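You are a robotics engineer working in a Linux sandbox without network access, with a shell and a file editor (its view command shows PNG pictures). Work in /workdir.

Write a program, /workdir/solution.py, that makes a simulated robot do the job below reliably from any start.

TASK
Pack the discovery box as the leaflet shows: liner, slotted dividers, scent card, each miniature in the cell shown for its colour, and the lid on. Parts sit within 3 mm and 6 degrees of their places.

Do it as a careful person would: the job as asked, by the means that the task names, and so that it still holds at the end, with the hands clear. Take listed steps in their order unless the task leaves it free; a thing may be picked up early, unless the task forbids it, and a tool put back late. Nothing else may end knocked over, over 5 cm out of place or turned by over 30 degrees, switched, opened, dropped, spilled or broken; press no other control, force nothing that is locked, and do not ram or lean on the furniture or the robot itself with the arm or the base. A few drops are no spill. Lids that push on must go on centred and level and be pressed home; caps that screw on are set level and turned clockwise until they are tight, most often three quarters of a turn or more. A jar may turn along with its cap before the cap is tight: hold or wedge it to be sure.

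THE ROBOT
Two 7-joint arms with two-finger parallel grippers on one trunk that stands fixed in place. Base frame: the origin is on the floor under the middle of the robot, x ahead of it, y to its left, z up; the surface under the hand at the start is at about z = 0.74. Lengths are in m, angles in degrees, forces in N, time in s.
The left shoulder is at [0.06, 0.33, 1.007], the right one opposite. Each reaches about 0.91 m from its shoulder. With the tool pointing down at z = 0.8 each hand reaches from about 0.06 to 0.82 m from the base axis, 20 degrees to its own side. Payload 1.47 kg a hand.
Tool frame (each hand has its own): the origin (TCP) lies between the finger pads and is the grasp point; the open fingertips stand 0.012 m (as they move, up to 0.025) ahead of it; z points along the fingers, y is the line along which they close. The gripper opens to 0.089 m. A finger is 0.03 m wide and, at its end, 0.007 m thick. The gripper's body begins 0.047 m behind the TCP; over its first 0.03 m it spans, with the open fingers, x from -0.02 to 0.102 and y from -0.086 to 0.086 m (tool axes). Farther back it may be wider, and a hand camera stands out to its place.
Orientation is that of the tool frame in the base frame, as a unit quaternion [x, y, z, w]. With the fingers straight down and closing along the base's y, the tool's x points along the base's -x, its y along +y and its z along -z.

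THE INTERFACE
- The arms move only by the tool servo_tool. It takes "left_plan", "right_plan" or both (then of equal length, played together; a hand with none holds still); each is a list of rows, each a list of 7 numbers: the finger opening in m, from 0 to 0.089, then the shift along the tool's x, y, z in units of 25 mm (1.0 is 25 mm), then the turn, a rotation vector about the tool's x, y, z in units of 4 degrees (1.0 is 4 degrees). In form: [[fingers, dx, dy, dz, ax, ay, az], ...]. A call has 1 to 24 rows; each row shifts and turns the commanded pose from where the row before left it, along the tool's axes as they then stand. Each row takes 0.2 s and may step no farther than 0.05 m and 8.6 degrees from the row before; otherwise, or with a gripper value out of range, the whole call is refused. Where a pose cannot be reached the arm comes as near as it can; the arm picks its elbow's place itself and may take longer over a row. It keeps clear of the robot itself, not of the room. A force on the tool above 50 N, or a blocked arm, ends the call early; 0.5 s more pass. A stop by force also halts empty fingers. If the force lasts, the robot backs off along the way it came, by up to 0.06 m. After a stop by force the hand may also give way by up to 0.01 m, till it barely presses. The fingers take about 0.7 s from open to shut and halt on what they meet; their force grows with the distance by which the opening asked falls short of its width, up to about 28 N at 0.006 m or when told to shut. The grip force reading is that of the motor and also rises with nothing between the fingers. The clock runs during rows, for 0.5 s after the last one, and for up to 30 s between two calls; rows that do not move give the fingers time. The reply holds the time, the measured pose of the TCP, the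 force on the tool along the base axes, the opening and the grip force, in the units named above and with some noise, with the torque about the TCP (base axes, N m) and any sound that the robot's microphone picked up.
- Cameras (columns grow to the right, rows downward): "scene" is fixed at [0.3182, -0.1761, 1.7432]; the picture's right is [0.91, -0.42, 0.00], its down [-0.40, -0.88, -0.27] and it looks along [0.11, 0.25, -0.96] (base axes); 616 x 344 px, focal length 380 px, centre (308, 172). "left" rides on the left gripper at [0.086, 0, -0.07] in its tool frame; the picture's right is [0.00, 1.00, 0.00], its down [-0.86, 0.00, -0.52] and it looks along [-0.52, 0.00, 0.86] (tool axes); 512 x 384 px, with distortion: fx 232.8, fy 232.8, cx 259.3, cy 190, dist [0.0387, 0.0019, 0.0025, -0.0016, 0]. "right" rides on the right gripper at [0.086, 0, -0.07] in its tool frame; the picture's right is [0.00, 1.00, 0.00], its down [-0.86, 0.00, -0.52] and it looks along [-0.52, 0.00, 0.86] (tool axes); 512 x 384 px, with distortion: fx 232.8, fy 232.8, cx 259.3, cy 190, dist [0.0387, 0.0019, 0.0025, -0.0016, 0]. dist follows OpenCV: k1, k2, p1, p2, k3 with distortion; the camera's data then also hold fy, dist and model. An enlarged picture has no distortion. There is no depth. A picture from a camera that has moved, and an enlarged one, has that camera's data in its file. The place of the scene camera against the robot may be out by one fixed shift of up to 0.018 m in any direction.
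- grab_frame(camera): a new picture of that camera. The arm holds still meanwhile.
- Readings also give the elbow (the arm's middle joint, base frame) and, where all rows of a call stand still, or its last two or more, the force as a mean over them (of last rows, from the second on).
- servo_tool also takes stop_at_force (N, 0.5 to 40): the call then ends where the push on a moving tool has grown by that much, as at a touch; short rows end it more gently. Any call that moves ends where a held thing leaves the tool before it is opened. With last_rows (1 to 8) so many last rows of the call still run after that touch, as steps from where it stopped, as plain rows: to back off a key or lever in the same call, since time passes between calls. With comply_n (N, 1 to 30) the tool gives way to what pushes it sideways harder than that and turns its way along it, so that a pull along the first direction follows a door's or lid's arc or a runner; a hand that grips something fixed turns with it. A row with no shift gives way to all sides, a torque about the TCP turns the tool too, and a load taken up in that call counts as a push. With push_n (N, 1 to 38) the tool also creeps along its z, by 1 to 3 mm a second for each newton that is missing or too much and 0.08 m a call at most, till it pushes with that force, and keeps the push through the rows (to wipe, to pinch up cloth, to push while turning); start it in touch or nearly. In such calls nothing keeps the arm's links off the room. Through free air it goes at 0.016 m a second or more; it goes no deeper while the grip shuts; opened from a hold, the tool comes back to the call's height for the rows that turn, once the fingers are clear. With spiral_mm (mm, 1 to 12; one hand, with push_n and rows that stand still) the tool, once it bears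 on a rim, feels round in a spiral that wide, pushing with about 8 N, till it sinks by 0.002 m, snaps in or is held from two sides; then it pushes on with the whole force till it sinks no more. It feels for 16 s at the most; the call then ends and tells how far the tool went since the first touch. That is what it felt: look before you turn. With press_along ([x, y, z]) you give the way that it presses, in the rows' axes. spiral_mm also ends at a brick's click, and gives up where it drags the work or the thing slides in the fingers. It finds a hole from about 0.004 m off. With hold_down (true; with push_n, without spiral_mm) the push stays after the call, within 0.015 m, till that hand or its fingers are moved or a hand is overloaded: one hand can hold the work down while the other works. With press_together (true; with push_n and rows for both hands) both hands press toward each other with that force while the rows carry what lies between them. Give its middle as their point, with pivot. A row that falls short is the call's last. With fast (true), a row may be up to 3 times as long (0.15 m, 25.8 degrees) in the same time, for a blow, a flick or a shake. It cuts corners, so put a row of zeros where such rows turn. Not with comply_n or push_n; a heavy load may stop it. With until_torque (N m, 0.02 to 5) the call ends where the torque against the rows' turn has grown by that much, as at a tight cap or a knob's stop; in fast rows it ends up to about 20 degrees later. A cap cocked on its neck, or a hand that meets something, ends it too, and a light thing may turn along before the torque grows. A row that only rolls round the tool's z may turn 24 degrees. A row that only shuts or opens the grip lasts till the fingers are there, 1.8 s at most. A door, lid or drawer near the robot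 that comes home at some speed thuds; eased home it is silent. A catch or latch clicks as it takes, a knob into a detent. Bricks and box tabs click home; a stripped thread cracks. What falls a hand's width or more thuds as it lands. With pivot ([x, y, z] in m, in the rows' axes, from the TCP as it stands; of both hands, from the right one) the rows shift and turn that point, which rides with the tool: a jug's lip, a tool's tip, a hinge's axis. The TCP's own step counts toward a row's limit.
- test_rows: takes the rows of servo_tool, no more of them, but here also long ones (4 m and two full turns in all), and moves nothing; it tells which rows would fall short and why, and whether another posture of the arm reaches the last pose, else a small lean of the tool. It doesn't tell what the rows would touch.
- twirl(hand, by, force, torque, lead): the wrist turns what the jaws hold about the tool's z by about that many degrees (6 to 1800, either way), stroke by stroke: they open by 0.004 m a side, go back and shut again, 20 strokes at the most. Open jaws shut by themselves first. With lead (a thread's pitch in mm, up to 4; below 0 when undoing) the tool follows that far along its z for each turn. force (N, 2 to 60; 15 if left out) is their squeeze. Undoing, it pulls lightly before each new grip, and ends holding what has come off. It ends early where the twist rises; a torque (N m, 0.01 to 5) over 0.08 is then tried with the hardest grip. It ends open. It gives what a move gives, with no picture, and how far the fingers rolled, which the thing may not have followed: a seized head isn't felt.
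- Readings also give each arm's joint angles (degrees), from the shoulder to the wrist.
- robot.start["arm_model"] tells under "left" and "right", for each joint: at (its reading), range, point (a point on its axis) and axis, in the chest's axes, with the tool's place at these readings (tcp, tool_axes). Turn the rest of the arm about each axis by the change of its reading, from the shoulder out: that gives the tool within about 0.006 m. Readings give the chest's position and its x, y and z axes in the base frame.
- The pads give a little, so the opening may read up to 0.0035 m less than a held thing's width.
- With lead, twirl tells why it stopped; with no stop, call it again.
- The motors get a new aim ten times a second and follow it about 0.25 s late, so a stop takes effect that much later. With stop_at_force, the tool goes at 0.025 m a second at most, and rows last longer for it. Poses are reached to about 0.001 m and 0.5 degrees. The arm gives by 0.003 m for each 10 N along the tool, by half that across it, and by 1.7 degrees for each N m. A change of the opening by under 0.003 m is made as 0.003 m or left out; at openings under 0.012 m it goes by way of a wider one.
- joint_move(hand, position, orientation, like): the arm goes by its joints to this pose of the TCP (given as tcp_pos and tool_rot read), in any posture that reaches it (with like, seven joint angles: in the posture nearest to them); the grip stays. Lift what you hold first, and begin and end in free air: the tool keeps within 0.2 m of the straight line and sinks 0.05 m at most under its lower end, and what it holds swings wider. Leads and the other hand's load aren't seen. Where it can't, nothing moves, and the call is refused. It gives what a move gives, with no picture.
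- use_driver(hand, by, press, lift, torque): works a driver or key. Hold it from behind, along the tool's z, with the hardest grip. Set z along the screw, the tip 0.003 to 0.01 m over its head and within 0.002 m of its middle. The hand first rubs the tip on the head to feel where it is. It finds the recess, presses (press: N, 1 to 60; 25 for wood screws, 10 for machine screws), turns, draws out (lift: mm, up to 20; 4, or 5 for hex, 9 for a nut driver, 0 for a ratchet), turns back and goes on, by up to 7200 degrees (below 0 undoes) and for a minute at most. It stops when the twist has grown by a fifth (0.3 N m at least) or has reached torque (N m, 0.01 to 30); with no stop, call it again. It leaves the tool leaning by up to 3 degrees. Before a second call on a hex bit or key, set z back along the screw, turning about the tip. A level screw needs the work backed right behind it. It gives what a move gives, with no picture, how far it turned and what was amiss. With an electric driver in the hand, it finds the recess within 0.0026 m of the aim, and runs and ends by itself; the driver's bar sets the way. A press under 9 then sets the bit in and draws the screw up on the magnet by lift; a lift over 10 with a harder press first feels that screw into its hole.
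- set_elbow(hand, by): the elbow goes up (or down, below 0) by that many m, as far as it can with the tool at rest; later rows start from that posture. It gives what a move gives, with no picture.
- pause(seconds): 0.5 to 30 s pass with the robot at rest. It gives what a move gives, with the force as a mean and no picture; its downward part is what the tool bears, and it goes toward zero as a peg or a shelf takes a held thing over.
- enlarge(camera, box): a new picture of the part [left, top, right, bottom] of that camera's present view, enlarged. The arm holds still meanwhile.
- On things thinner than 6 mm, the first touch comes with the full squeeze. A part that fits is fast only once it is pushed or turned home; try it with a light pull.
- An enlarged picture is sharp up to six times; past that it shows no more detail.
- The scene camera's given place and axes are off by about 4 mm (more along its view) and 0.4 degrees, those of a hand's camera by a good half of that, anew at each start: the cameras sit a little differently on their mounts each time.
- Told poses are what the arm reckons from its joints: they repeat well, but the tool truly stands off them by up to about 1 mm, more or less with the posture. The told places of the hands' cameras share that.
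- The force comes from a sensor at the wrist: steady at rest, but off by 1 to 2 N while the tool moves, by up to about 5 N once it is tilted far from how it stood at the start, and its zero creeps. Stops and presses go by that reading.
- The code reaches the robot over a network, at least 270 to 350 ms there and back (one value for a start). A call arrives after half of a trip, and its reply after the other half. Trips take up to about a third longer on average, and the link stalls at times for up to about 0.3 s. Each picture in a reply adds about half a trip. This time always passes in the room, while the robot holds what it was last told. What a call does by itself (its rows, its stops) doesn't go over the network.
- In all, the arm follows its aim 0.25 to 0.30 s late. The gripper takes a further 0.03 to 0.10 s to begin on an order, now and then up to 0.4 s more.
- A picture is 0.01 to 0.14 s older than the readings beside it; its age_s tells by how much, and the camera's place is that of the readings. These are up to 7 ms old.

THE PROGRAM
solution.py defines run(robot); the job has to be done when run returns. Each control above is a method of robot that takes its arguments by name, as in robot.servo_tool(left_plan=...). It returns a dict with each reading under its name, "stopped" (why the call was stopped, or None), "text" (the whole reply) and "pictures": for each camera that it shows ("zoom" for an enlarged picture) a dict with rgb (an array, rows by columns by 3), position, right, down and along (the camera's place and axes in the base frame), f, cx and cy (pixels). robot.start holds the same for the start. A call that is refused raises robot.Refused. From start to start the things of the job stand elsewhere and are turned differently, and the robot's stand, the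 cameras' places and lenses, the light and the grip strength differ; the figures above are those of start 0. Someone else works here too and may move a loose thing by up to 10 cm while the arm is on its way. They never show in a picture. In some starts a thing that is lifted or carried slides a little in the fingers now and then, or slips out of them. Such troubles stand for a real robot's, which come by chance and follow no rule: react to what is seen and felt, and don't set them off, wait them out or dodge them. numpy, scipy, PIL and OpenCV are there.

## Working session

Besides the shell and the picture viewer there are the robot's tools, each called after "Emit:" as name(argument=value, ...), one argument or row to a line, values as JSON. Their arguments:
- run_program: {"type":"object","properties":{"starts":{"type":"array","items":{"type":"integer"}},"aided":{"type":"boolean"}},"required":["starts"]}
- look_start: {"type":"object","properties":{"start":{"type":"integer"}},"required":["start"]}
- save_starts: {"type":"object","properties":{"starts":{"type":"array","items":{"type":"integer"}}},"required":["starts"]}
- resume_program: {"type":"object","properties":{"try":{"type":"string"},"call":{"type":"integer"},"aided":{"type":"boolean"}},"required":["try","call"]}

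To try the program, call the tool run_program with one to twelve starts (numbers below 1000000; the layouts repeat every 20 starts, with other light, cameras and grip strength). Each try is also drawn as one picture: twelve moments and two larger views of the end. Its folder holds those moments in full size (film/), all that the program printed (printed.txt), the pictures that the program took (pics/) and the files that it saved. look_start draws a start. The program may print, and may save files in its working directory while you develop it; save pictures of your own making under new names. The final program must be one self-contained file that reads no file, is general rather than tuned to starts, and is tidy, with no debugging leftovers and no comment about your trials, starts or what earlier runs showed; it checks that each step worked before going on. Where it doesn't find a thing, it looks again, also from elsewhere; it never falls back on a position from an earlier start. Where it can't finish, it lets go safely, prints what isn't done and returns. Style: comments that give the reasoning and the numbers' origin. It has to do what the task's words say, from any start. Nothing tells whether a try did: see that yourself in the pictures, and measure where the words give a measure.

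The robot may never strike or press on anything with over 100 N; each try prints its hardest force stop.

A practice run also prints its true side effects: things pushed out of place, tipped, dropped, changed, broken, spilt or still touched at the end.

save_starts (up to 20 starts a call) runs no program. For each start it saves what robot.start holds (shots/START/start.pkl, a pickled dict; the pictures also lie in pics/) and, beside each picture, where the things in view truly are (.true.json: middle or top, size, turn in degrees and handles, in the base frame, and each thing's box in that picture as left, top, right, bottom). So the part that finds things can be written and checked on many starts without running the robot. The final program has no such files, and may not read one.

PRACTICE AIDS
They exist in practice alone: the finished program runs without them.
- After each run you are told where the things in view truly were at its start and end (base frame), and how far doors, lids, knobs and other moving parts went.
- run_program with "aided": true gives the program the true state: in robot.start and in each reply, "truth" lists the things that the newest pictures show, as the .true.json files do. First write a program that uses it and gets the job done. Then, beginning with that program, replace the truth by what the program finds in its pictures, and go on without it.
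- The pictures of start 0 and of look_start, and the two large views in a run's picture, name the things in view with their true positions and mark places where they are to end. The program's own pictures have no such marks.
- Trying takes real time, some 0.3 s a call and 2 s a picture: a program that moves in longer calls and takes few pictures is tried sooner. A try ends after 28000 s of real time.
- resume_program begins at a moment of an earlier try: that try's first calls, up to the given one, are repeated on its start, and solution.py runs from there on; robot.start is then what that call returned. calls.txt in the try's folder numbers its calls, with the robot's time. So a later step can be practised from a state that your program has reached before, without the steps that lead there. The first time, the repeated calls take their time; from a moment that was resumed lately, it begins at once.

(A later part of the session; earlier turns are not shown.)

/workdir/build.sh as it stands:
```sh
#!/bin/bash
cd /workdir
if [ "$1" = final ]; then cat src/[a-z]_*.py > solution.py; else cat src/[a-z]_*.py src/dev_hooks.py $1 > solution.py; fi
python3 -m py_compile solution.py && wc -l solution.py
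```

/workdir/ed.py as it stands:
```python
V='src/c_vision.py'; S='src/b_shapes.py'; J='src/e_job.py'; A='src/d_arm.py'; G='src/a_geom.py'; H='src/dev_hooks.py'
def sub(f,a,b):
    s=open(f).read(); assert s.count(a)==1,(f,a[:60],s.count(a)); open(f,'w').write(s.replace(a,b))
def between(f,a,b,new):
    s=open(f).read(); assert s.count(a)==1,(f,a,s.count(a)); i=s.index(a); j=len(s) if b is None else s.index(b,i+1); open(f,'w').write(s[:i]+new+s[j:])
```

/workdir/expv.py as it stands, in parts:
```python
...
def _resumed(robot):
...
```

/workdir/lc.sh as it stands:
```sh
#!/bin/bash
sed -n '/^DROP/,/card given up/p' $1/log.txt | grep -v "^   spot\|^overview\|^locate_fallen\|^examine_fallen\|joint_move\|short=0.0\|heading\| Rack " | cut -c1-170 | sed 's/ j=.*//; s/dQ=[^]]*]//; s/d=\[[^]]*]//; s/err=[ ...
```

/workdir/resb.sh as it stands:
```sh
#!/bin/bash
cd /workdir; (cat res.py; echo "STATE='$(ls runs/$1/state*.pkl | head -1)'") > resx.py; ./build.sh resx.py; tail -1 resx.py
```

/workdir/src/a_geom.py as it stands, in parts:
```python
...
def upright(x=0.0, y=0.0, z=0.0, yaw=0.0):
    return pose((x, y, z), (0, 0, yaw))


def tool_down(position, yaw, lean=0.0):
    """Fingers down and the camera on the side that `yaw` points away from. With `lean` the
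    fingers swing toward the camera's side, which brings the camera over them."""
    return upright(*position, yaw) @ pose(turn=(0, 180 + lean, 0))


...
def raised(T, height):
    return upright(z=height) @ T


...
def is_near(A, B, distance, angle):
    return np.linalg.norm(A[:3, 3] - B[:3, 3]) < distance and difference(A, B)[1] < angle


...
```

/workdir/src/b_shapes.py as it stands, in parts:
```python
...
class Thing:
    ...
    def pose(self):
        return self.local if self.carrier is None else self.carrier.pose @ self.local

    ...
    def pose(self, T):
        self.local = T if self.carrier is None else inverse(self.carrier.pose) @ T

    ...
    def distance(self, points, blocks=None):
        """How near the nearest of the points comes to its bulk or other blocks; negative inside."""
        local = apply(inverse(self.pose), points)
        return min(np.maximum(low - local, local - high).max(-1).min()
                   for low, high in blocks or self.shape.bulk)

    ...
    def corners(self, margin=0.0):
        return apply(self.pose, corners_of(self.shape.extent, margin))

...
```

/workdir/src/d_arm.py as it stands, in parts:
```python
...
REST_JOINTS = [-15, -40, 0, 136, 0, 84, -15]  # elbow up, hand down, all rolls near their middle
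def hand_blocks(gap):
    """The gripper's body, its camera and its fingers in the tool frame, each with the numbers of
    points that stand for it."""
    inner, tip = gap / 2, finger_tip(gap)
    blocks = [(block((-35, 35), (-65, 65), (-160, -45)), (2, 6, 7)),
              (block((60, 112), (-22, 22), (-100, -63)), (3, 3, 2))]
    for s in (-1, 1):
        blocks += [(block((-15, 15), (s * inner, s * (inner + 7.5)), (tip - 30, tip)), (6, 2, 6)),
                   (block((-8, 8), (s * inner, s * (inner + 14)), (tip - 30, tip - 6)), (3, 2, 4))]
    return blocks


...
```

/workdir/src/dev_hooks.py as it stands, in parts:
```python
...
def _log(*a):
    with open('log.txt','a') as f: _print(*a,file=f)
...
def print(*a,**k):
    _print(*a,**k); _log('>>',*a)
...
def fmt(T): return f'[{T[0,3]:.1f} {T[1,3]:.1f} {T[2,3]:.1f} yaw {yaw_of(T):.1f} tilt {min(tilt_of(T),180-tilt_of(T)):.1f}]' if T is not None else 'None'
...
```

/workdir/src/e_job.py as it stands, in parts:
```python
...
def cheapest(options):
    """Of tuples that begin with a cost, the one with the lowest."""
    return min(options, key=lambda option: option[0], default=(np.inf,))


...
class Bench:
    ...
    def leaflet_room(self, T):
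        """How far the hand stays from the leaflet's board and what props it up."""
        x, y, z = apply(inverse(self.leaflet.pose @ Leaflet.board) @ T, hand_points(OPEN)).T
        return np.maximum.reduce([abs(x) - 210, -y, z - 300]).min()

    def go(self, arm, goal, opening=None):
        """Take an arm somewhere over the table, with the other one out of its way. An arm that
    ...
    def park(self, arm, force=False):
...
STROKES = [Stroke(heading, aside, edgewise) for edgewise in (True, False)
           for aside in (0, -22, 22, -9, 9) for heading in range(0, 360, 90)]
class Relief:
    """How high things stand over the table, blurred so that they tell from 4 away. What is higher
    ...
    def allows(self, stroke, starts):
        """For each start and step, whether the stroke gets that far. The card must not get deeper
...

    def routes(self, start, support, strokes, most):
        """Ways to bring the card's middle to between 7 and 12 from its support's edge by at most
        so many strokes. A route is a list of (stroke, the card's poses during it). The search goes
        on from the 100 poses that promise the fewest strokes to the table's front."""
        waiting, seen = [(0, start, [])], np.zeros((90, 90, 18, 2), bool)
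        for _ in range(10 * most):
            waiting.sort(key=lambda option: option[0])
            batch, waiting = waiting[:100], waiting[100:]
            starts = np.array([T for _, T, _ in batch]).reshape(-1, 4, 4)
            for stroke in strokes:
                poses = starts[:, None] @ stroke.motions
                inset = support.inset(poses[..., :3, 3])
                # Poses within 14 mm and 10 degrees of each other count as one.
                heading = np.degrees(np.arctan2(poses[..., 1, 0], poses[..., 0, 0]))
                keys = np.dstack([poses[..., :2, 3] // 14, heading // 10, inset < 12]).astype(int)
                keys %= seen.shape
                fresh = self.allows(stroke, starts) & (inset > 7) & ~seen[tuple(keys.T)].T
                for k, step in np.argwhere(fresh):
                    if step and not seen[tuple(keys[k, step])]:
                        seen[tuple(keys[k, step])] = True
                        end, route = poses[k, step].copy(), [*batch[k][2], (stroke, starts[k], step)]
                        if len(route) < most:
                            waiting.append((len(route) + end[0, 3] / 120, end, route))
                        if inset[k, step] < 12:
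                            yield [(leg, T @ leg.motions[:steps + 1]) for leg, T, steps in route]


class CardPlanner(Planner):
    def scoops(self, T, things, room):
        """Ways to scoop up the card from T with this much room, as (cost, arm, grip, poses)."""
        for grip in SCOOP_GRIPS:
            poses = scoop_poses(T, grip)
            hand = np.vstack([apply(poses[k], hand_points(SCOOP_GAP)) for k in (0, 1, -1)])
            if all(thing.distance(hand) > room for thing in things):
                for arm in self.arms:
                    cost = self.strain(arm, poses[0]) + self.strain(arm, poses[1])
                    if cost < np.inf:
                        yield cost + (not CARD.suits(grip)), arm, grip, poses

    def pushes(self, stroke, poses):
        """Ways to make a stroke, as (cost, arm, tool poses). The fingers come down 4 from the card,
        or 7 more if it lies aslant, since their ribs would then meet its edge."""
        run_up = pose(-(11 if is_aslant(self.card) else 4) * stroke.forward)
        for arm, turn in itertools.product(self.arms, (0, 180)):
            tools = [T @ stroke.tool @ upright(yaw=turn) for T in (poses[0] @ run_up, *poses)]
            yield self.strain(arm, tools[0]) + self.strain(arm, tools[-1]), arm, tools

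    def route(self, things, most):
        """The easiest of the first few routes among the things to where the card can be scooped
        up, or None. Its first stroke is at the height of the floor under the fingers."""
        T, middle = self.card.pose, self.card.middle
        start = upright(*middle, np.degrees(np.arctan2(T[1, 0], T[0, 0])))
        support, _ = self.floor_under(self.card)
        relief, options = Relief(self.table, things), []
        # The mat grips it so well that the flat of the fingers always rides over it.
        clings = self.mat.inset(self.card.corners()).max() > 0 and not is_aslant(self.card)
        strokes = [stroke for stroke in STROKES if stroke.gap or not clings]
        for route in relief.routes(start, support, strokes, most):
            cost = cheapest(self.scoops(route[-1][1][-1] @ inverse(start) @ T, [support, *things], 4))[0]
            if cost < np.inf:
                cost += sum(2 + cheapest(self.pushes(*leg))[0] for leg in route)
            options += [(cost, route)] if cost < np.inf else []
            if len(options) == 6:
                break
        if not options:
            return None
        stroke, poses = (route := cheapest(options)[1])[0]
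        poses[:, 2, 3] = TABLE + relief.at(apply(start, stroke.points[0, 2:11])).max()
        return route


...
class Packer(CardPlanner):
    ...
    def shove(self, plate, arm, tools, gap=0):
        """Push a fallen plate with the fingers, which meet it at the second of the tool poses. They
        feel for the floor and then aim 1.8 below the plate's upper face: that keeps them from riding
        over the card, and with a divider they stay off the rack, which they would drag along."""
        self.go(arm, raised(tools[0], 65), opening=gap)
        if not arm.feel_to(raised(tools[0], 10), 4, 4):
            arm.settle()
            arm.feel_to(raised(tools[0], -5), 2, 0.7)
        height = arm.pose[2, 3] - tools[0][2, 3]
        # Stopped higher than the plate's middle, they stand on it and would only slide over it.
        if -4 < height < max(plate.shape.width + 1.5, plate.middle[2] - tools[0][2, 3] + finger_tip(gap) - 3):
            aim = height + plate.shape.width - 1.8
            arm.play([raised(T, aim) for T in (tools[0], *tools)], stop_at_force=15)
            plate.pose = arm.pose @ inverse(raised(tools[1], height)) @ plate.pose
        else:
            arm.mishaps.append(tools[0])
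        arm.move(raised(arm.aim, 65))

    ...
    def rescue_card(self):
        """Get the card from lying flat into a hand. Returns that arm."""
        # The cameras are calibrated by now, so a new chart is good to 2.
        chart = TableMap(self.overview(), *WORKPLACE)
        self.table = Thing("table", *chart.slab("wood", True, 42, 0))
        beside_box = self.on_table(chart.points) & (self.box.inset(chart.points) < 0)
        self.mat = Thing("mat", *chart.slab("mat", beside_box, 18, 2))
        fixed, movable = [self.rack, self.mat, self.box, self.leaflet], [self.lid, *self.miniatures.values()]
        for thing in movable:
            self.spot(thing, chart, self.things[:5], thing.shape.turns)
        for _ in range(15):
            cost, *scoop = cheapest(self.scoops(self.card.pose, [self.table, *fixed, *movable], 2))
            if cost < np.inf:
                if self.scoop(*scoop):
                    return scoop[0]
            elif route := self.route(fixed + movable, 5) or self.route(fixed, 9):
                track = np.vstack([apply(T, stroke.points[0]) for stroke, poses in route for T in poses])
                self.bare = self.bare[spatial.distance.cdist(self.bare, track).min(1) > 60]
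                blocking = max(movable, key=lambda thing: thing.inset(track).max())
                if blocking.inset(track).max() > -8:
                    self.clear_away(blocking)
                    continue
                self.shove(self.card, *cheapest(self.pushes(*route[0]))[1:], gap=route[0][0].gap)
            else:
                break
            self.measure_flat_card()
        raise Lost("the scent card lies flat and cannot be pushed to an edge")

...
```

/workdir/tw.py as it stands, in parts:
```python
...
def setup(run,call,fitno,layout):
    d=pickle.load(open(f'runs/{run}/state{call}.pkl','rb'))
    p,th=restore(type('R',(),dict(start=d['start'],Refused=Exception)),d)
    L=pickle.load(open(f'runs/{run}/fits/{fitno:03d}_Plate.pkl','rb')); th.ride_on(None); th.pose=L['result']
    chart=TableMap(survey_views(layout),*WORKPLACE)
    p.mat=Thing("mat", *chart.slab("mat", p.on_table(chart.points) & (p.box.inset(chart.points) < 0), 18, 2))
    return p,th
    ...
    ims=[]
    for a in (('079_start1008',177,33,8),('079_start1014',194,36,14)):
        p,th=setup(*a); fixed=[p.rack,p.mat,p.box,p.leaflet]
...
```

```bash
cd /workdir && cat > tx.py <<'EOF'
from tw import *
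p,th=setup('079_start1008',177,33,8); fixed=[p.rack,p.mat,p.box,p.leaflet]
T=p.card.pose; start=upright(*p.card.middle,np.degrees(np.arctan2(T[1,0],T[0,0])))
rel=Relief(p.table,fixed); t=time.time(); n=0
for r in rel.routes(start,p.table,STROKES,9):
    n+=1
    if n>4: break
    print([(STROKES.index(st),len(ps)*5-5,round(cheapest(p.pushes(st,ps))[0],1)) for st,ps in r])
print(fmt(start),p.leaflet.corners()[::2,:2].round().tolist())
for k,st in enumerate(STROKES):
    n=rel.allows(st,start[None]).sum()
    if n>1:
        o=list(p.pushes(st,start@st.motions[:n]))
        print(k,n*5,[round(c,1) for c,_,_ in o],[round(p.leaflet_room(tl[0])) for _,_,tl in o[:2]],fmt(o[0][2][0]))
EOF
python3 tx.py; grep -n "class Leaflet" -A22 src/b_shapes.py
```

```text
[(0, 25, np.float64(inf)), (4, 95, np.float64(4.7)), (28, 80, np.float64(0.1)), (0, 140, np.float64(0.1))]
[(0, 25, np.float64(inf)), (4, 95, np.float64(4.7)), (28, 70, np.float64(0.1)), (0, 150, np.float64(0.1))]
[(0, 25, np.float64(inf)), (4, 95, np.float64(4.7)), (28, 55, np.float64(0.1)), (0, 145, np.float64(0.1)), (0, 25, np.float64(0.2))]
[(0, 25, np.float64(inf)), (4, 95, np.float64(4.7)), (28, 50, np.float64(0.1)), (0, 150, np.float64(0.1)), (0, 25, np.float64(0.2))]
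[625.1 150.2 741.0 yaw 166.2 tilt 0.0] [[747.0, 227.0], [1146.0, 200.0], [717.0, -191.0], [1116.0, -219.0]]
0 105 [np.float64(inf), inf, inf, inf] [-9, 32] [684.8 135.5 766.0 yaw 166.2 tilt 0.0]
2 50 [inf, np.float64(0.1), inf, inf] [137, 96] [565.4 164.8 766.0 yaw -13.8 tilt 0.0]
4 25 [np.float64(inf), inf, inf, inf] [-12, 29] [690.1 156.9 766.0 yaw 166.2 tilt 0.0]
6 10 [inf, np.float64(0.1), np.float64(3.6), np.float64(1.9)] [140, 99] [560.1 143.5 766.0 yaw -13.8 tilt 0.0]
8 25 [np.float64(inf), inf, inf, inf] [-6, 35] [679.6 114.1 766.0 yaw 166.2 tilt 0.0]
9 10 [np.float64(0.6), np.float64(0.7), inf, inf] [31, 31] [657.9 191.5 766.0 yaw -103.8 tilt 0.0]
10 50 [np.float64(inf), np.float64(0.1), inf, inf] [134, 93] [570.6 186.2 766.0 yaw -13.8 tilt 0.0]
12 105 [np.float64(inf), inf, inf, inf] [-10, 31] [687.0 144.2 766.0 yaw 166.2 tilt 0.0]
14 50 [inf, np.float64(0.1), np.float64(inf), np.float64(inf)] [138, 97] [563.2 156.1 766.0 yaw -13.8 tilt 0.0]
16 105 [np.float64(inf), inf, inf, inf] [-8, 33] [682.7 126.8 766.0 yaw 166.2 tilt 0.0]
18 50 [inf, np.float64(0.1), inf, inf] [136, 95] [567.5 173.6 766.0 yaw -13.8 tilt 0.0]
20 105 [np.float64(4.5), np.float64(4.4), inf, inf] [10, 10] [677.5 137.3 765.4 yaw -103.8 tilt 0.0]
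22 50 [np.float64(0.5), np.float64(0.7), inf, inf] [103, 103] [572.7 163.0 765.4 yaw 76.2 tilt 0.0]
24 25 [np.float64(6.3), np.float64(6.0), inf, inf] [7, 7] [682.8 158.7 765.4 yaw -103.8 tilt 0.0]
26 10 [np.float64(0.4), np.float64(0.8), np.float64(5.2), np.float64(2.2)] [106, 106] [567.4 141.7 765.4 yaw 76.2 tilt 0.0]
28 25 [np.float64(2.8), np.float64(2.9), inf, inf] [14, 14] [672.3 115.9 765.4 yaw -103.8 tilt 0.0]
29 10 [inf, np.float64(0.2), inf, inf] [59, 18] [656.1 184.3 765.4 yaw -13.8 tilt 0.0]
30 50 [np.float64(1.1), np.float64(0.4), inf, inf] [99, 99] [577.9 184.4 765.4 yaw 76.2 tilt 0.0]
32 105 [np.float64(5.2), np.float64(5.0), inf, inf] [9, 9] [679.7 146.0 765.4 yaw -103.8 tilt 0.0]
34 50 [np.float64(0.5), np.float64(0.7), inf, inf] [104, 104] [570.5 154.3 765.4 yaw 76.2 tilt 0.0]
36 105 [np.float64(3.9), np.float64(3.7), inf, inf] [12, 12] [675.4 128.6 765.4 yaw -103.8 tilt 0.0]
38 50 [np.float64(0.5), np.float64(0.6), inf, inf] [101, 101] [574.8 171.8 765.4 yaw 76.2 tilt 0.0]
414:class Leaflet(Shape):
415-    """A board of 420 x 300 that leans back by 30 degrees; the origin is under its lower edge."""
416-    extent = block((-210, 210), (0, 400), (0, 264))
417-    solids, bulk = [], [block((-210, 210), (0, 400), (0, 4))]  # only its foot
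418-    board = pose((0, 0, 4), (-30, 0, 0))
419-    plan = board @ pose((101.6, 0, 45.2))  # the middle of the drawing "from above"
420-    pattern = [(0.6, "white", 4, strips(0, 205, [10], 10)), (0.2, "wood", 4, strips(0, 205, [-13], 9)),
421-               (0.2, "wood", 4, strips(218, 238, [5], 15)), (-0.3, "white", 4, strips(0, 205, [-13], 9)),
422-               (-0.3, "white", 4, strips(218, 238, [0], 10))]
423-    turns = range(-120, -59, 2)  # it faces the robot
424-
425-
426-class Slab(Shape):
427-    """The table's top or the mat, with its origin in the middle of its upper face."""
428-
429-    def __init__(self, size):
430-        self.extent = block(*((-side / 2, side / 2) for side in size), (-50, 0))
431-        self.solids = [self.extent]
432-
433-
434-class Thing:
435-    """A part whose pose is kept relative to what carries it: the table (None), another part or
436-    an arm."""
```

```bash
cd /workdir && cat > m6.py <<'EOF'
from ed import *
sub(A,'(-160, -45)), (2, 6, 7))','(-160, -45)), (5, 6, 7))')
sub(J,'def routes(self, start, support, strokes, most):','def routes(self, start, support, first, most):')
sub(J,'''        so many strokes. A route is a list of (stroke, the card's poses during it). The search goes
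        on from the 100 poses that promise the fewest strokes to the table's front."""''',
'''        so many strokes, beginning with one of the `first`. A route is a list of (stroke, the card's
        poses during it). The search goes on from the 100 poses that promise the fewest strokes to
        the table's front."""''')
sub(J,'        for _ in range(10 * most):','        for count in range(10 * most):')
sub(J,'for stroke in strokes:','for stroke in STROKES if count else first:')
sub(J,'''        strokes = [stroke for stroke in STROKES if stroke.gap or not clings]
        for route in relief.routes(start, support, strokes, most):''','''        first = [stroke for stroke in STROKES
                 if (stroke.gap or not clings) and cheapest(self.pushes(stroke, [start]))[0] < np.inf]
        for route in relief.routes(start, support, first, most):''')
sub(J,'''                cost += sum(2 + cheapest(self.pushes(*leg))[0] for leg in route)
''','''                # Only the first stroke has to work as it is; the rest is planned anew after it.
                costs = [2 + cheapest(self.pushes(*leg))[0] for leg in route]
                cost += costs[0] + np.minimum(costs[1:], 12).sum()
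''')
sub(J,'''        """Ways to scoop up the card from T with this much room, as (cost, arm, grip, poses)."""''',
'''        """Ways to scoop up the card from T with this much room, as (cost, arm, grip, poses). Where
        that has failed twice, something unknown is in the way."""''')
sub(J,'''            if all(thing.distance(hand) > room for thing in things):
''','''            failures = sum(is_near(poses[1], old, 25, 60) for arm in self.arms for old in arm.mishaps)
            if failures < 2 and all(thing.distance(hand) > room for thing in things):
''')
sub(J,'        for _ in range(15):\n            cost, *scoop','        for _ in range(25):\n            cost, *scoop')
EOF
python3 m6.py; awk 'length>110' src/[a-z]_*.py; grep -n "def is_near" -A4 src/a_geom.py; cat > tx.py <<'EOF'
from tw import *
for a in (('079_start1008',177,33,8),('079_start1003',180,35,3),('079_start1003',180,36,3),('079_start1104',174,30,4),('079_start1014',194,36,14)):
    p,th=setup(*a); fixed=[p.rack,p.mat,p.box,p.leaflet]; mov=[p.lid,*p.miniatures.values()]
    t=time.time(); r=p.route(fixed+mov,5) or p.route(fixed,9); print(a,cheapest(p.scoops(th.pose,[p.table,*fixed,*mov],2))[0],r and [(STROKES.index(st),len(ps)*5-5,ps[-1][:2,3].round().tolist()) for st,ps in r],time.time()-t)
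EOF
python3 tx.py
```

```text
82:def is_near(A, B, distance, angle):
83-    return np.linalg.norm(A[:3, 3] - B[:3, 3]) < distance and difference(A, B)[1] < angle
84-
85-
86-def yaw_of(T):
('079_start1008', 177, 33, 8) inf [(20, 25, [601.0, 156.0]), (4, 95, [517.0, 125.0]), (28, 70, [458.0, 92.0]), (0, 150, [308.0, 81.0])] 5.425260543823242
('079_start1003', 180, 35, 3) inf [(4, 60, [485.0, 204.0])] 0.6188004016876221
('079_start1003', 180, 36, 3) 1.249610673061864 [(1, 5, [478.0, 93.0])] 0.6327822208404541
('079_start1104', 174, 30, 4) 0.19032619958420907 None 6.701728820800781
('079_start1014', 194, 36, 14) inf None 0.9852886199951172
```

```bash
cd /workdir && python3 - <<'EOF'
from ed import *
sub(J,'''        fixed, movable = [self.rack, self.mat, self.box, self.leaflet], [self.lid, *self.miniatures.values()]
''','''        fixed = [self.rack, self.mat, self.box, self.liner, self.leaflet]
        movable = [self.lid, *self.miniatures.values()]
''')
EOF
sed -i 's/fixed=\[p.rack,p.mat,p.box,p.leaflet\]/fixed=[p.rack,p.mat,p.box,p.liner,p.leaflet]/' tx.py; python3 tx.py; grep -n "bulk" src/b_shapes.py | cut -c1-140; ./resb.sh 079_start1003
```

```text
('079_start1008', 177, 33, 8) inf [(20, 25, [601.0, 156.0]), (4, 95, [517.0, 125.0]), (28, 70, [458.0, 92.0]), (0, 150, [308.0, 81.0])] 5.564893007278442
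('079_start1003', 180, 35, 3) inf [(4, 60, [485.0, 204.0])] 0.709214448928833
('079_start1003', 180, 36, 3) 4.315364290073225 [(1, 5, [478.0, 93.0])] 0.6501553058624268
('079_start1104', 174, 30, 4) 0.19032619958420907 None 6.821441411972046
('079_start1014', 194, 36, 14) inf None 0.9072721004486084
82:    def bulk(self):
272:    bulk = [extent]
309:    bulk = [block((-14.5, 14.5), (-14.5, 14.5), (0, 36)), block((-7.6, 7.6), (-7.6, 7.6), (36, 56))]
417:    solids, bulk = [], [block((-210, 210), (0, 400), (0, 4))]  # only its foot
464:        """How near the nearest of the points comes to its bulk or other blocks; negative inside."""
467:                   for low, high in blocks or self.shape.bulk)
2739 solution.py
STATE='runs/079_start1003/state180.pkl'
```

Emit:
resume_program(
  try="079_start1003",
  call=180,
  aided=true,
)

```text
start 1003: the program ran to its end; ended at 950 s after 170 calls; force stops 0; side effects: none; picture: runs/080_start1003/film.png
truly, at the start (base frame, m): discovery box middle [0.572, -0.037, 0.757], turned 138.0 degrees; grooved liner middle [0.668, 0.187, 0.76], turned -140.0 degrees; black divider middle [0.402, 0.175, 0.77], turned -109.0 degrees; yellow divider middle [0.459, 0.156, 0.77], turned -109.0 degrees; black divider middle [0.43, 0.165, 0.77], turned -109.0 degrees; yellow divider middle [0.487, 0.146, 0.77], turned -109.0 degrees; scent card middle [0.516, 0.136, 0.773], turned -109.0 degrees; red miniature middle [0.422, -0.176, 0.768], turned -175.0 degrees; orange miniature middle [0.731, -0.235, 0.768], turned -120.0 degrees; yellow miniature middle [0.628, -0.172, 0.768], turned 116.0 degrees; green miniature middle [0.725, -0.141, 0.768], turned -12.0 degrees; teal miniature middle [0.496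, -0.179, 0.768], turned 16.0 degrees; blue miniature middle [0.717, -0.043, 0.768], turned 46.0 degrees; purple miniature middle [0.451, 0.003, 0.768], turned -41.0 degrees; pink miniature middle [0.624, -0.391, 0.768], turned 115.0 degrees; white miniature middle [0.498, -0.424, 0.768], turned 65.0 degrees
truly, at the end (base frame, m): discovery box middle [0.572, -0.036, 0.757], turned 137.0 degrees; grooved liner middle [0.572, -0.036, 0.766], turned -42.0 degrees; black divider middle [0.581, -0.026, 0.764], turned -42.0 degrees; yellow divider middle [0.582, -0.049, 0.764], turned 48.0 degrees; black divider middle [0.559, -0.05, 0.764], turned -42.0 degrees; yellow divider middle [0.558, -0.027, 0.764], turned 48.0 degrees; scent card middle [0.607, 0.003, 0.775], turned -42.0 degrees; red miniature middle [0.422, -0.176, 0.768], turned -175.0 degrees; orange miniature middle [0.731, -0.235, 0.768], turned -120.0 degrees; yellow miniature middle [0.628, -0.172, 0.768], turned 116.0 degrees; green miniature middle [0.725, -0.141, 0.768], turned -12.0 degrees; teal miniature middle [0.496, -0.179, 0.768], turned 16.0 degrees; blue miniature middle [0.717, -0.043, 0.768], turned 46.0 degrees; purple miniature middle [0.451, 0.003, 0.768], turned -41.0 degrees; pink miniature middle [0.624, -0.391, 0.768], turned 115.0 degrees; white miniature middle [0.498, -0.424, 0.768], turned 65.0 degrees
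The fingers did not get under the scent card.
The fingers did not get under the scent card.
The fingers did not get under the scent card.
The fingers did not get under the scent card.
The fingers did not get under the scent card.
The fingers did not get under the scent card.
packed scent card
```

```bash
cd /workdir && grep -v "spot\|joint_move\|Rack\|heading\|overview" runs/080_start1003/log.txt | cut -c1-175 | sed 's/dQ=[^]]*]//; s/ d=\[[^]]*]//' | head -60; sed -n 70,100p src/b_shapes.py
```

```text
DROP
pack scent card  c0
locate_fallen scent card  c0
examine_fallen scent card   c0
   loose002 Plate m=0.91 n=163 [459.9 155.0 763.7 yaw -112.4 tilt 89.9] merit 1.05 mid [487. 145. 764.] slots 0.00
   loose004 Plate m=1.00 n=164 [460.0 155.1 763.5 yaw -131.8 tilt 89.6] merit 1.13 mid [487. 145. 764.] slots 0.00
   TRUE [([0.487, 0.145, 0.763], -110.0, 90)]
rescue_card c13
   route 5 edge 350.0 card [487.3 145.4 763.8] [(2, 55, [506.0, 197.0], -110)] 1s
shove scent card left  c28 j=[-5, -40, -7, 136, -4, 84, -10] [330.7 400.7 1058.6 yaw 179.8 tilt 0.6]
   feel l 851>797 short=0.0 err=[0.3, 0.2, -1.3] dF=[0.3, -0.4, 0.0]  gap=15.5 c32
   feel l 797>782 short=5.0 err=[0.3, 0.1, 5.0] dF=[-0.2, 0.6, 0.7]  gap=15.5 c34
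   fit005 Plate m=0.89 n=164 [524.7 188.7 763.0 yaw -46.6 tilt 89.0] 
scoop left   c41 j=[19, 5, -5, 124, 0, 50, 74] [513.5 210.2 891.1 yaw -120.0 tilt 0.3]
   feel l 857>797 short=0.0 err=[-0.2, -0.0, -0.1] dF=[0.3, 0.1, -0.7]  gap=28.5 c44
   feel l 797>776 short=19.1 err=[12.5, -1.7, 14.4] dF=[-0.5, -0.1, 1.7]  gap=28.5 c45
>> The fingers did not get under the scent card.
   fit006 Plate m=0.99 n=164 [524.7 187.8 763.6 yaw -73.5 tilt 89.6] 
scoop left   c51 j=[15, -12, -33, 155, 72, 50, -134] [439.0 293.3 886.3 yaw 120.0 tilt 55.1]
   feel l 858>798 short=0.0 err=[-0.4, 0.5, -0.7] dF=[0.1, 0.1, -0.3]  gap=27.5 c60
   feel l 798>777 short=18.0 err=[11.7, -1.0, 13.8] dF=[0.1, -0.1, -0.1]  gap=27.5 c61
>> The fingers did not get under the scent card.
   fit007 Plate m=1.00 n=164 [523.8 188.4 763.6 yaw -55.2 tilt 89.7] 
scoop left   c67 j=[-27, -43, 81, 155, -27, 28, 107] [396.2 135.5 885.8 yaw -149.9 tilt 55.0]
   feel l 858>798 short=0.0 err=[-0.1, -0.3, 0.0] dF=[0.1, 0.0, 0.2]  gap=28.0 c70
   feel l 798>777 short=8.3 err=[1.1, 5.2, 6.4] dF=[0.2, -0.2, -0.2]  gap=28.0 c71
>> The fingers did not get under the scent card.
   fit008 Plate m=1.00 n=164 [523.9 186.4 764.1 yaw -162.5 tilt 89.9] 
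scoop left   c77 j=[74, -6, -19, 150, -72, 62, 138] [396.3 135.6 885.7 yaw -149.9 tilt 55.2]
   feel l 859>799 short=0.0 err=[-0.2, 0.3, -1.0] dF=[-0.1, -0.1, 0.4]  gap=27.5 c80
   feel l 799>778 short=6.1 err=[0.7, 4.1, 4.5] dF=[0.0, -0.2, -0.1]  gap=27.5 c81
>> The fingers did not get under the scent card.
   fit009 Plate m=1.00 n=164 [523.4 183.6 764.2 yaw 161.3 tilt 90.0] 
scoop left   c87 j=[92, -8, -36, 150, -73, 64, 138] [395.2 134.5 886.7 yaw -150.2 tilt 55.1]
   feel l 859>799 short=0.0 err=[0.2, -0.3, -0.2] dF=[0.0, 0.4, -0.4]  gap=28.5 c90
   feel l 799>778 short=7.5 err=[0.9, 4.7, 5.8] dF=[0.1, 0.1, 0.3]  gap=28.5 c91
>> The fingers did not get under the scent card.
   fit010 Plate m=1.00 n=164 [522.9 181.6 763.7 yaw 175.1 tilt 90.0] 
scoop left   c97 j=[99, -8, -42, 149, -73, 65, 138] [395.6 131.6 887.0 yaw -150.3 tilt 55.0]
   feel l 858>799 short=0.0 err=[0.2, -0.1, -1.1] dF=[0.3, 0.0, 0.2]  gap=27.5 c100
   feel l 799>778 short=4.0 err=[1.0, 3.1, 2.5] dF=[0.0, -0.6, -0.1]  gap=27.5 c101
>> The fingers did not get under the scent card.
   fit011 Plate m=1.00 n=164 [522.1 177.4 764.5 yaw 132.6 tilt 89.7] 
   route 5 edge 350.0 card [493.6 182.8 764.3] [(5, 40, [533.0, 185.0], -72)] 1s
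shove scent card left  c107 j=[104, -8, -47, 149, -74, 66, 139] [395.3 130.4 886.9 yaw -150.2 tilt 55.1]
   feel l 852>797 short=0.0 err=[-0.0, -0.1, 0.1] dF=[0.7, 0.0, -0.6]  gap=16.0 c109
   feel l 797>782 short=5.5 err=[0.3, -0.3, 5.5] dF=[0.3, 0.0, 0.2]  gap=16.0 c111
   fit012 Plate m=1.00 n=164 [561.1 197.5 763.7 yaw -67.8 tilt 89.5] 
scoop left   c117 j=[114, -3, -63, 144, -75, 59, 136] [434.8 127.8 886.9 yaw -150.0 tilt 54.9]
   feel l 858>798 short=0.0 err=[-0.3, -1.2, 0.2] dF=[-0.5, 0.1, -0.1]  gap=27.5 c119
   feel l 798>778 short=0.0 err=[0.0, -1.3, 0.1] dF=[0.5, -0.1, 0.1]  gap=27.5 c120
hand_over left  c122 j=[60, 49, -45, 80, 0, 89, 36] [555.2 173.1 873.0 yaw -163.1 tilt 42.1]
   feel r 1010>978 short=0.0 err=[-0.3, 0.4, 0.1] dF=[0.3, 0.0, -0.1]  gap=15.5 c126
line_up right  c129 j=[99, -35, -69, 149, -28, 8, -8] [437.6 -26.6 978.5 yaw -120.4 tilt 45.3]
   fit013 Liner m=0.98 n=189 [569.0 -38.9 747.0 yaw -42.3 tilt 0.1] 
   fit014 Plate m=1.00 n=106 [591.6 -9.1 812.4 yaw -42.3 tilt 1.6] 
   feel r 868>851 short=0.0 err=[0.7, -0.2, 0.0] dF=[-0.1, 0.0, -0.2]  gap=1.3 c139
   feel r 851>821 short=0.0 err=[0.6, 0.0, -0.9] dF=[0.2, -0.1, 0.0]  gap=1.3 c140
   feel r 821>811 short=2.4 err=[0.6, 0.4, 2.4] dF=[0.0, 0.3, 0.7]  gap=1.3 c141
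   feel r 814>864 short=0.0 err=[-0.6, -0.7, -0.6] dF=[0.0, -0.2, -0.7]  gap=1.3 c142
    loose = 0  # up to what height above home it may be let go, to be pressed home afterwards
    colours = ()  # those that could be taken for another part's
    least_upright = 0.5  # cosine of the tilt up to which it is sought after a fall

    @cached_property
    def marks(self):
        """The pattern as (weight, colour, points), to try it in any attitude."""
        x, y = np.random.default_rng(0).uniform(-80, 80, (2, 3000))
        return [(weight, colour, np.c_[x, y, np.full(len(x), height)][region(x, y)][:40])
                for weight, colour, height, region in self.pattern]

    @property
    def bulk(self):
        """The blocks that a hand must keep out of."""
        return self.solids

    def span(self, grip):
        """What the fingers read when they hold it by this grip."""
        return self.width

    def beyond(self, grip):
        """How much deeper than the grip the fingers may feel their way."""
        return 0

    def reach_down(self, grip):
        """How far below its top the fingertips are."""
        return self.height - apply(grip, [(x, 0, finger_tip(self.width)) for x in (-15, 15)])[:, 2].min()

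    def suits(self, grip):
        """Whether it can be set into its seat by this grip."""
        return True
```

View /workdir/runs/080_start1003/film.png

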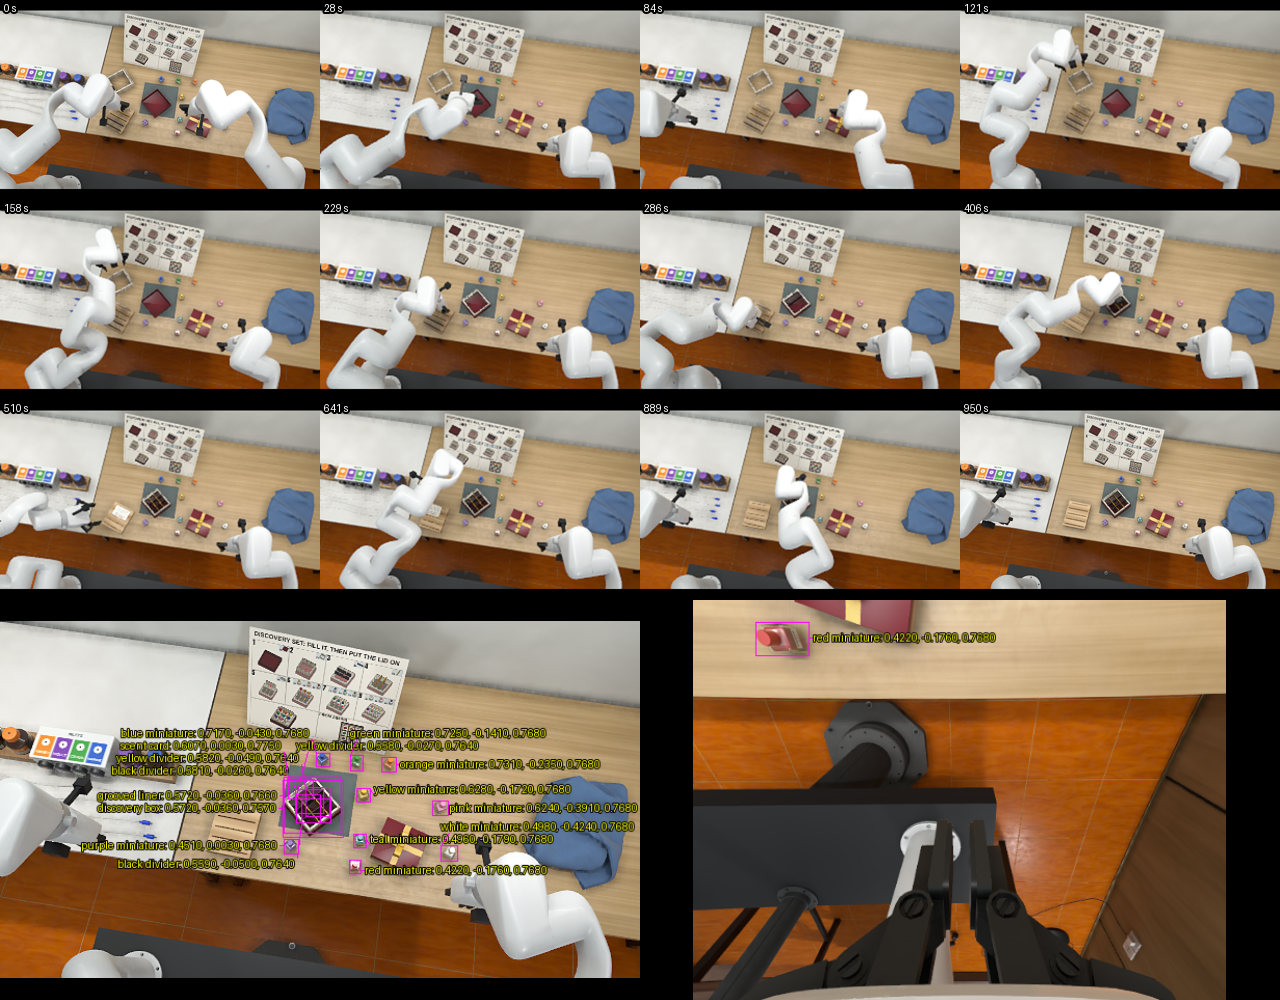

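```bash
cd /workdir && python3 - <<'EOF'
from ed import *
between(J,'''        """Push a fallen plate with the fingers''','''        self.go(arm, raised(tools[0], 65), opening=gap)''','''        """Push a fallen plate with the fingers, which meet it at the second of the tool poses. They
        feel for the floor and then aim 1.2 below the plate's upper face, so that they hardly drag the
        rack along. The flat of the shut ones needs 1.8, or it rides over the card."""
''')
sub(J,'aim = height + plate.shape.width - 1.8','aim = height + plate.shape.width - (1.2 if gap else 1.8)')
EOF
cat >> res.py <<'EOF'
_mfc=Packer.measure_flat_card
def measure_flat_card(self):
    try: return _mfc(self)
    finally: _log('   TRUE',[(t['name'],t['centre'],t['yaw']) for t in _TRUTH[0] or [] if 'rack' in t['name'] or 'card' in t['name']],'model',fmt(self.rack.pose))
Packer.measure_flat_card=measure_flat_card
EOF
./resb.sh 079_start1003
```

```text
2744 solution.py
STATE='runs/079_start1003/state180.pkl'
```

Emit:
resume_program(
  try="079_start1003",
  call=180,
  aided=true,
)

```text
start 1003: the program ran to its end; ended at 1014 s after 175 calls; force stops 0; side effects: none; picture: runs/081_start1003/film.png
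truly, at the start (base frame, m): discovery box middle [0.572, -0.037, 0.757], turned 138.0 degrees; grooved liner middle [0.668, 0.187, 0.76], turned -140.0 degrees; black divider middle [0.402, 0.175, 0.77], turned -109.0 degrees; yellow divider middle [0.459, 0.156, 0.77], turned -109.0 degrees; black divider middle [0.43, 0.165, 0.77], turned -109.0 degrees; yellow divider middle [0.487, 0.146, 0.77], turned -109.0 degrees; scent card middle [0.516, 0.136, 0.773], turned -109.0 degrees; red miniature middle [0.422, -0.176, 0.768], turned -175.0 degrees; orange miniature middle [0.731, -0.235, 0.768], turned -120.0 degrees; yellow miniature middle [0.628, -0.172, 0.768], turned 116.0 degrees; green miniature middle [0.725, -0.141, 0.768], turned -12.0 degrees; teal miniature middle [0.496, -0.179, 0.768], turned 16.0 degrees; blue miniature middle [0.717, -0.043, 0.768], turned 46.0 degrees; purple miniature middle [0.451, 0.003, 0.768], turned -41.0 degrees; pink miniature middle [0.624, -0.391, 0.768], turned 115.0 degrees; white miniature middle [0.498, -0.424, 0.768], turned 65.0 degrees
truly, at the end (base frame, m): discovery box middle [0.572, -0.036, 0.757], turned 137.0 degrees; grooved liner middle [0.572, -0.036, 0.766], turned -42.0 degrees; black divider middle [0.581, -0.026, 0.764], turned -42.0 degrees; yellow divider middle [0.582, -0.049, 0.764], turned 48.0 degrees; black divider middle [0.559, -0.05, 0.764], turned -42.0 degrees; yellow divider middle [0.558, -0.027, 0.764], turned 48.0 degrees; scent card middle [0.609, 0.003, 0.775], turned 137.0 degrees; red miniature middle [0.422, -0.176, 0.768], turned -175.0 degrees; orange miniature middle [0.731, -0.235, 0.768], turned -120.0 degrees; yellow miniature middle [0.628, -0.172, 0.768],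 turned 116.0 degrees; green miniature middle [0.725, -0.141, 0.768], turned -12.0 degrees; teal miniature middle [0.496, -0.179, 0.768], turned 16.0 degrees; blue miniature middle [0.717, -0.043, 0.768], turned 46.0 degrees; purple miniature middle [0.451, 0.003, 0.768], turned -41.0 degrees; pink miniature middle [0.624, -0.391, 0.768], turned 115.0 degrees; white miniature middle [0.498, -0.424, 0.768], turned 65.0 degrees
Trouble: the right hand did not arrive (138 mm short).
packed scent card
```

```bash
cd /workdir && ./lc.sh runs/081_start1003 | head -30; ./resb.sh 079_start1008
```

```text
DROP
pack scent card c0
 loose002 Plate m=0.91 n=163 [514.5 135.4 763.7 yaw -30.2 tilt 90] merit 1.05 mid [487. 145. 764.]
 loose004 Plate m=1.00 n=164 [460 155.1 763.6 yaw -127.8 tilt 89.6] merit 1.13 mid [487. 145. 764.]
 TRUE [([0.487, 0.145, 0.763], -110, 90)]
rescue_card c13
 route 5 edge 350 card [487.3 145.3 763.8] [(2, 55, [506, 197], -110)] 1s
shove scent card left c28
 feel l 797>782 short=5 gap=15.5 c34
 fit005 Plate m=0.89 n=164 [533.3 188.2 763 yaw -64 tilt 88.9] 
 TRUE [('scent card', [0.506, 0.197, 0.763], -110)] model [459.2 156.2 740 yaw -109.6 tilt 0]
scoop left c41
hand_over left c46
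line_up right c56
>> Trouble: the right hand did not arrive (138 mm short).
put_aside right c63
set_down right c63
 feel r 826>802 short=17.6 gap=1.3 c66
 loose006 Plate m=1.00 n=164 [610.5 -426.6 742.9 yaw 134.2 tilt 89.4] merit 1.13 mid [ 596. -452. 743.]
 TRUE [([0.597, -0.452, 0.741], 150, 90)]
rescue_card c78
 route 5 edge 350 card [ 596. -451.8 742.6] [(24, 55, [649, -461], 9), (2, 150, [501, -486], 9), (2, 145, [358, -510], 9)] 1s
shove scent card right c92
 feel r 774>759 short=5.1 gap=0 c97
 fit007 Plate m=1.00 n=164 [647.9 -490.9 742.4 yaw -111.1 tilt 90] 
 TRUE [('scent card', [0.646, -0.462, 0.741], -174)] model [459.2 156.2 740 yaw -109.6 tilt 0]
 route 5 edge 350 card [ 645. -462. 742.3] [(6, 10, [635, -464], 13), (2, 150, [489, -497], 13), (2, 135, [357, -527], 13)] 1s
shove scent card right c103
 feel r 775>760 short=5.3 gap=16 c108
 fit008 Plate m=1.00 n=164 [638.5 -492.1 742.2 yaw 151.5 tilt 89.9] 
2744 solution.py
STATE='runs/079_start1008/state177.pkl'
```

Emit:
resume_program(
  try="079_start1008",
  call=177,
  aided=true,
)

```text
start 1008: the program ran to its end; ended at 1574 s after 342 calls; force stops 0; side effects: none; picture: runs/082_start1008/film.png
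truly, at the start (base frame, m): discovery box middle [0.609, 0.033, 0.757], turned 144.0 degrees; grooved liner middle [0.59, 0.209, 0.76], turned 151.0 degrees; black divider middle [0.336, 0.203, 0.77], turned -93.0 degrees; yellow divider middle [0.396, 0.2, 0.77], turned -93.0 degrees; black divider middle [0.366, 0.202, 0.77], turned -93.0 degrees; yellow divider middle [0.426, 0.198, 0.77], turned -93.0 degrees; scent card middle [0.456, 0.197, 0.773], turned -93.0 degrees; red miniature middle [0.599, -0.225, 0.768], turned 83.0 degrees; orange miniature middle [0.613, -0.145, 0.77], turned 7.0 degrees; yellow miniature middle [0.382, -0.171, 0.768], turned 147.0 degrees; green miniature middle [0.342, -0.007, 0.768], turned 33.0 degrees; teal miniature middle [0.646, -0.333, 0.768], turned 27.0 degrees; blue miniature middle [0.522, -0.182, 0.768], turned 41.0 degrees; purple miniature middle [0.488, 0.036, 0.77], turned 26.0 degrees; pink miniature middle [0.467, -0.075, 0.77], turned 120.0 degrees; white miniature middle [0.568, -0.345, 0.768], turned -71.0 degrees
truly, at the end (base frame, m): discovery box middle [0.609, 0.032, 0.757], turned 144.0 degrees; grooved liner middle [0.608, 0.032, 0.766], turned -36.0 degrees; black divider middle [0.616, 0.043, 0.764], turned -36.0 degrees; yellow divider middle [0.619, 0.02, 0.764], turned 54.0 degrees; black divider middle [0.596, 0.016, 0.764], turned -36.0 degrees; yellow divider middle [0.592, 0.039, 0.764], turned 54.0 degrees; scent card middle [0.639, 0.074, 0.775], turned 145.0 degrees; red miniature middle [0.599, -0.225, 0.768], turned 83.0 degrees; orange miniature middle [0.613, -0.145, 0.77], turned 7.0 degrees; yellow miniature middle [0.382, -0.171, 0.768], turned 147.0 degrees; green miniature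 middle [0.342, -0.007, 0.768], turned 33.0 degrees; teal miniature middle [0.646, -0.333, 0.768], turned 27.0 degrees; blue miniature middle [0.522, -0.182, 0.768], turned 41.0 degrees; purple miniature middle [0.395, -0.081, 0.768], turned 0.0 degrees; pink miniature middle [0.467, -0.075, 0.77], turned 120.0 degrees; white miniature middle [0.568, -0.345, 0.768], turned -71.0 degrees
Trouble: the scent card has not gone where it was pushed.
Trouble: the right hand did not arrive (212 mm short).
Trouble: the right hand did not arrive (206 mm short).
packed scent card
```

```bash
cd /workdir && ./lc.sh runs/082_start1008 | grep -v "^ fit\|^shove" | head -40
```

```text
DROP
pack scent card c0
 loose001 Plate m=1.00 n=164 [618.2 122.1 741.2 yaw -114.9 tilt 89.9] merit 1.13 mid [625. 150. 741.]
 loose002 Plate m=1.00 n=164 [618.2 121.8 741.4 yaw -91.8 tilt 90] merit 1.13 mid [625. 150. 741.]
 TRUE [([0.626, 0.15, 0.741], -14, 90)]
rescue_card c15
 route 5 edge 302 card [625.1 150. 741.4] None 4s
 route 9 edge 302 card [625.1 150. 741.4] [(20, 25, [601, 156], 166), (4, 95, [517, 125], -126), (28, 80, [448, 92], 177), (0, 135, [313, 99], 177)] 
clear_away purple miniature c28
locate_miniature purple miniature c28
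pick left purple miniature c31
put_aside left c35
set_down left c35
 feel l 823>799 short=7.6 gap=14.7 c38
 route 5 edge 302 card [625.1 150. 741.4] [(20, 25, [601, 156], 166), (4, 95, [517, 125], -126), (28, 80, [448, 92], 177), (0, 135, [313, 99], 177)] 
 feel l 774>759 short=5.2 gap=0 c44
 TRUE [('scent card', [0.602, 0.156, 0.741], -14)] model [394.8 199.5 741.6 yaw -92.8 tilt 0.1]
 route 5 edge 302 card [601. 155.3 741. ] [(4, 95, [517, 125], -126), (28, 80, [448, 92], 177), (0, 135, [313, 100], 177)] 1s
 feel l 775>760 short=5.1 gap=16.3 c55
 TRUE [('scent card', [0.528, 0.14, 0.741], 25)] model [394.8 199.5 741.6 yaw -92.8 tilt 0.1]
>> Trouble: the scent card has not gone where it was pushed.
 loose006 Plate m=1.00 n=164 [515.8 166.6 741 yaw -108.7 tilt 89.9] merit 1.13 mid [528. 140. 741.]
 TRUE [([0.528, 0.14, 0.741], 25, 90)]
rescue_card c68
 route 5 edge 300 card [528. 140.3 740.9] [(4, 10, [537, 145], 32), (6, 30, [515, 125], 54), (10, 75, [450, 92], 0), (2, 140, [310, 93], 0)] 1s
 feel l 775>760 short=5.3 gap=15.6 c86
 TRUE [('scent card', [0.538, 0.145, 0.741], 29)] model [394.8 199.5 741.6 yaw -92.8 tilt 0.1]
 route 5 edge 300 card [537.5 145.4 741.1] [(27, 10, [543, 137], 37), (2, 50, [503, 107], 37), (30, 55, [451, 92], -3), (2, 140, [311, 98], -3)] 1s
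 feel l 775>759 short=4.9 gap=0 c96
 TRUE [('scent card', [0.544, 0.139, 0.741], 35)] model [394.8 199.5 741.6 yaw -92.8 tilt 0.1]
 route 5 edge 300 card [543. 138.5 741.1] [(2, 50, [502, 110], 35), (30, 45, [460, 96], 3), (2, 150, [310, 89], 3)] 1s
 feel l 776>760 short=5.2 gap=15.6 c106
 TRUE [('scent card', [0.502, 0.109, 0.741], 35)] model [394.8 199.5 741.6 yaw -92.8 tilt 0.1]
 route 5 edge 300 card [501.9 109.2 741. ] [(30, 50, [455, 95], -1), (2, 145, [310, 96], -1)] 1s
 feel l 775>759 short=5 gap=0 c117
 TRUE [('scent card', [0.454, 0.097, 0.741], 6)] model [394.8 199.5 741.6 yaw -92.8 tilt 0.1]
 route 5 edge 300 card [453.9 96.5 741.6] [(10, 10, [444, 96], -2), (2, 135, [309, 100], -2)] 1s
 feel l 775>760 short=5.4 gap=15.6 c128
 TRUE [('scent card', [0.443, 0.097, 0.741], 1)] model [394.8 199.5 741.6 yaw -92.8 tilt 0.1]
 route 5 edge 300 card [442.3 96. 741.1] [(2, 135, [307, 94], 1)] 0s
```

```bash
cd /workdir && grep -h -A1 "^hand_over\|^line_up\|^put_aside" runs/081_start1003/log.txt runs/082_start1008/log.txt | grep "^hand_over\|^line_up\|^put_aside\|Trouble" | cut -c1-140; sed -n 232,246p runs/081_start1003/calls.txt; cat > expu.py <<'EOF'

def run(robot):
    P,spy=_resumed(robot); a=P.right; a.opening=0
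    print(a.joints,fmt(a.pose),P.left.joints,fmt(P.left.pose))
    P.left.opening=P.left.gap
    P.park(P.left)
    for name,T in (('rest',a.rest),('here',a.pose),('down',tool_down(a.pose[:3,3]+(0,-100,60),180))):
        try:
            r=robot.joint_move(hand='right', position=list(T[:3, 3] / 1000), like=REST_JOINTS, orientation=list(Rotation.from_matrix(T[:3, :3]).as_quat()))
            print(name,r['text'][:150].replace('\n',' '),r['right_joint angles'],r['right_finger_gap']); break
        except robot.Refused as e: print(name,'refused',e)
EOF
cat expq_base.py expu.py > expv.py; ./build.sh expv.py
```

```text
hand_over left  c46 j=[20, 47, -8, 70, 1, 106, 81] [531.5 222.7 852.8 yaw -111.5 tilt 42.0]
line_up right  c56 j=[107, -101, -101, 144, -22, 19, -52] [450.3 -40.5 949.0 yaw -90.0 tilt 89.7]
put_aside right c63 j=[175, -64, -98, 64, 116, -95, -90] [525.4 -111.8 945.1 yaw 148.8 tilt 0.4]
line_up right  c147 j=[-47, -22, 30, 169, -70, 28, 37] [329.7 -501.6 831.0 yaw -170.1 tilt 41.9]
line_up right  c160 j=[8, 43, 36, 79, -24, 66, 89] [589.6 19.8 871.3 yaw 137.7 tilt 1.6]
put_aside left c35 j=[6, 23, 30, 115, -15, 46, 11] [487.7 35.1 828.7 yaw 145.9 tilt 0.4]
hand_over left  c156 j=[117, 29, -58, 124, 2, 77, 54] [274.9 76.4 832.0 yaw -178.9 tilt 41.8]
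line_up right  c165 j=[108, -106, -101, 139, -30, 22, -147] [467.6 -41.1 942.1 yaw -90.2 tilt 89.9]
put_aside right c172 j=[175, -61, -98, 67, 119, -94, -96] [509.0 -100.1 959.6 yaw 157.3 tilt 0.3]
hand_over left  c233 j=[60, 60, 20, 70, -4, 13, 67] [276.6 -451.7 830.1 yaw 179.7 tilt 41.9]
line_up right  c242 j=[6, 17, 0, 133, 95, 87, -59] [471.1 -41.4 949.1 yaw 123.8 tilt 89.7]
put_aside right c252 j=[22, 63, 41, 27, 144, -96, 5] [533.6 -61.9 957.8 yaw 35.0 tilt 0.4]
hand_over right  c314 j=[31, -37, -92, 146, -6, 63, -34] [275.5 -496.6 831.3 yaw 167.7 tilt 41.8]
line_up left  c323 j=[107, -105, -100, 142, -34, 22, -142] [452.4 40.9 952.2 yaw 88.6 tilt 89.5]
232 643.5 s servo_tool
233 648.0 s servo_tool
234 649.2 s servo_tool
235 650.7 s servo_tool
236 652.1 s servo_tool
237 657.8 s servo_tool
238 661.2 s servo_tool
239 668.4 s joint_move
240 675.0 s servo_tool
241 677.8 s servo_tool
242 682.5 s servo_tool
243 686.7 s servo_tool
244 691.3 s servo_tool
245 694.9 s servo_tool
246 697.5 s servo_tool
2739 solution.py
```

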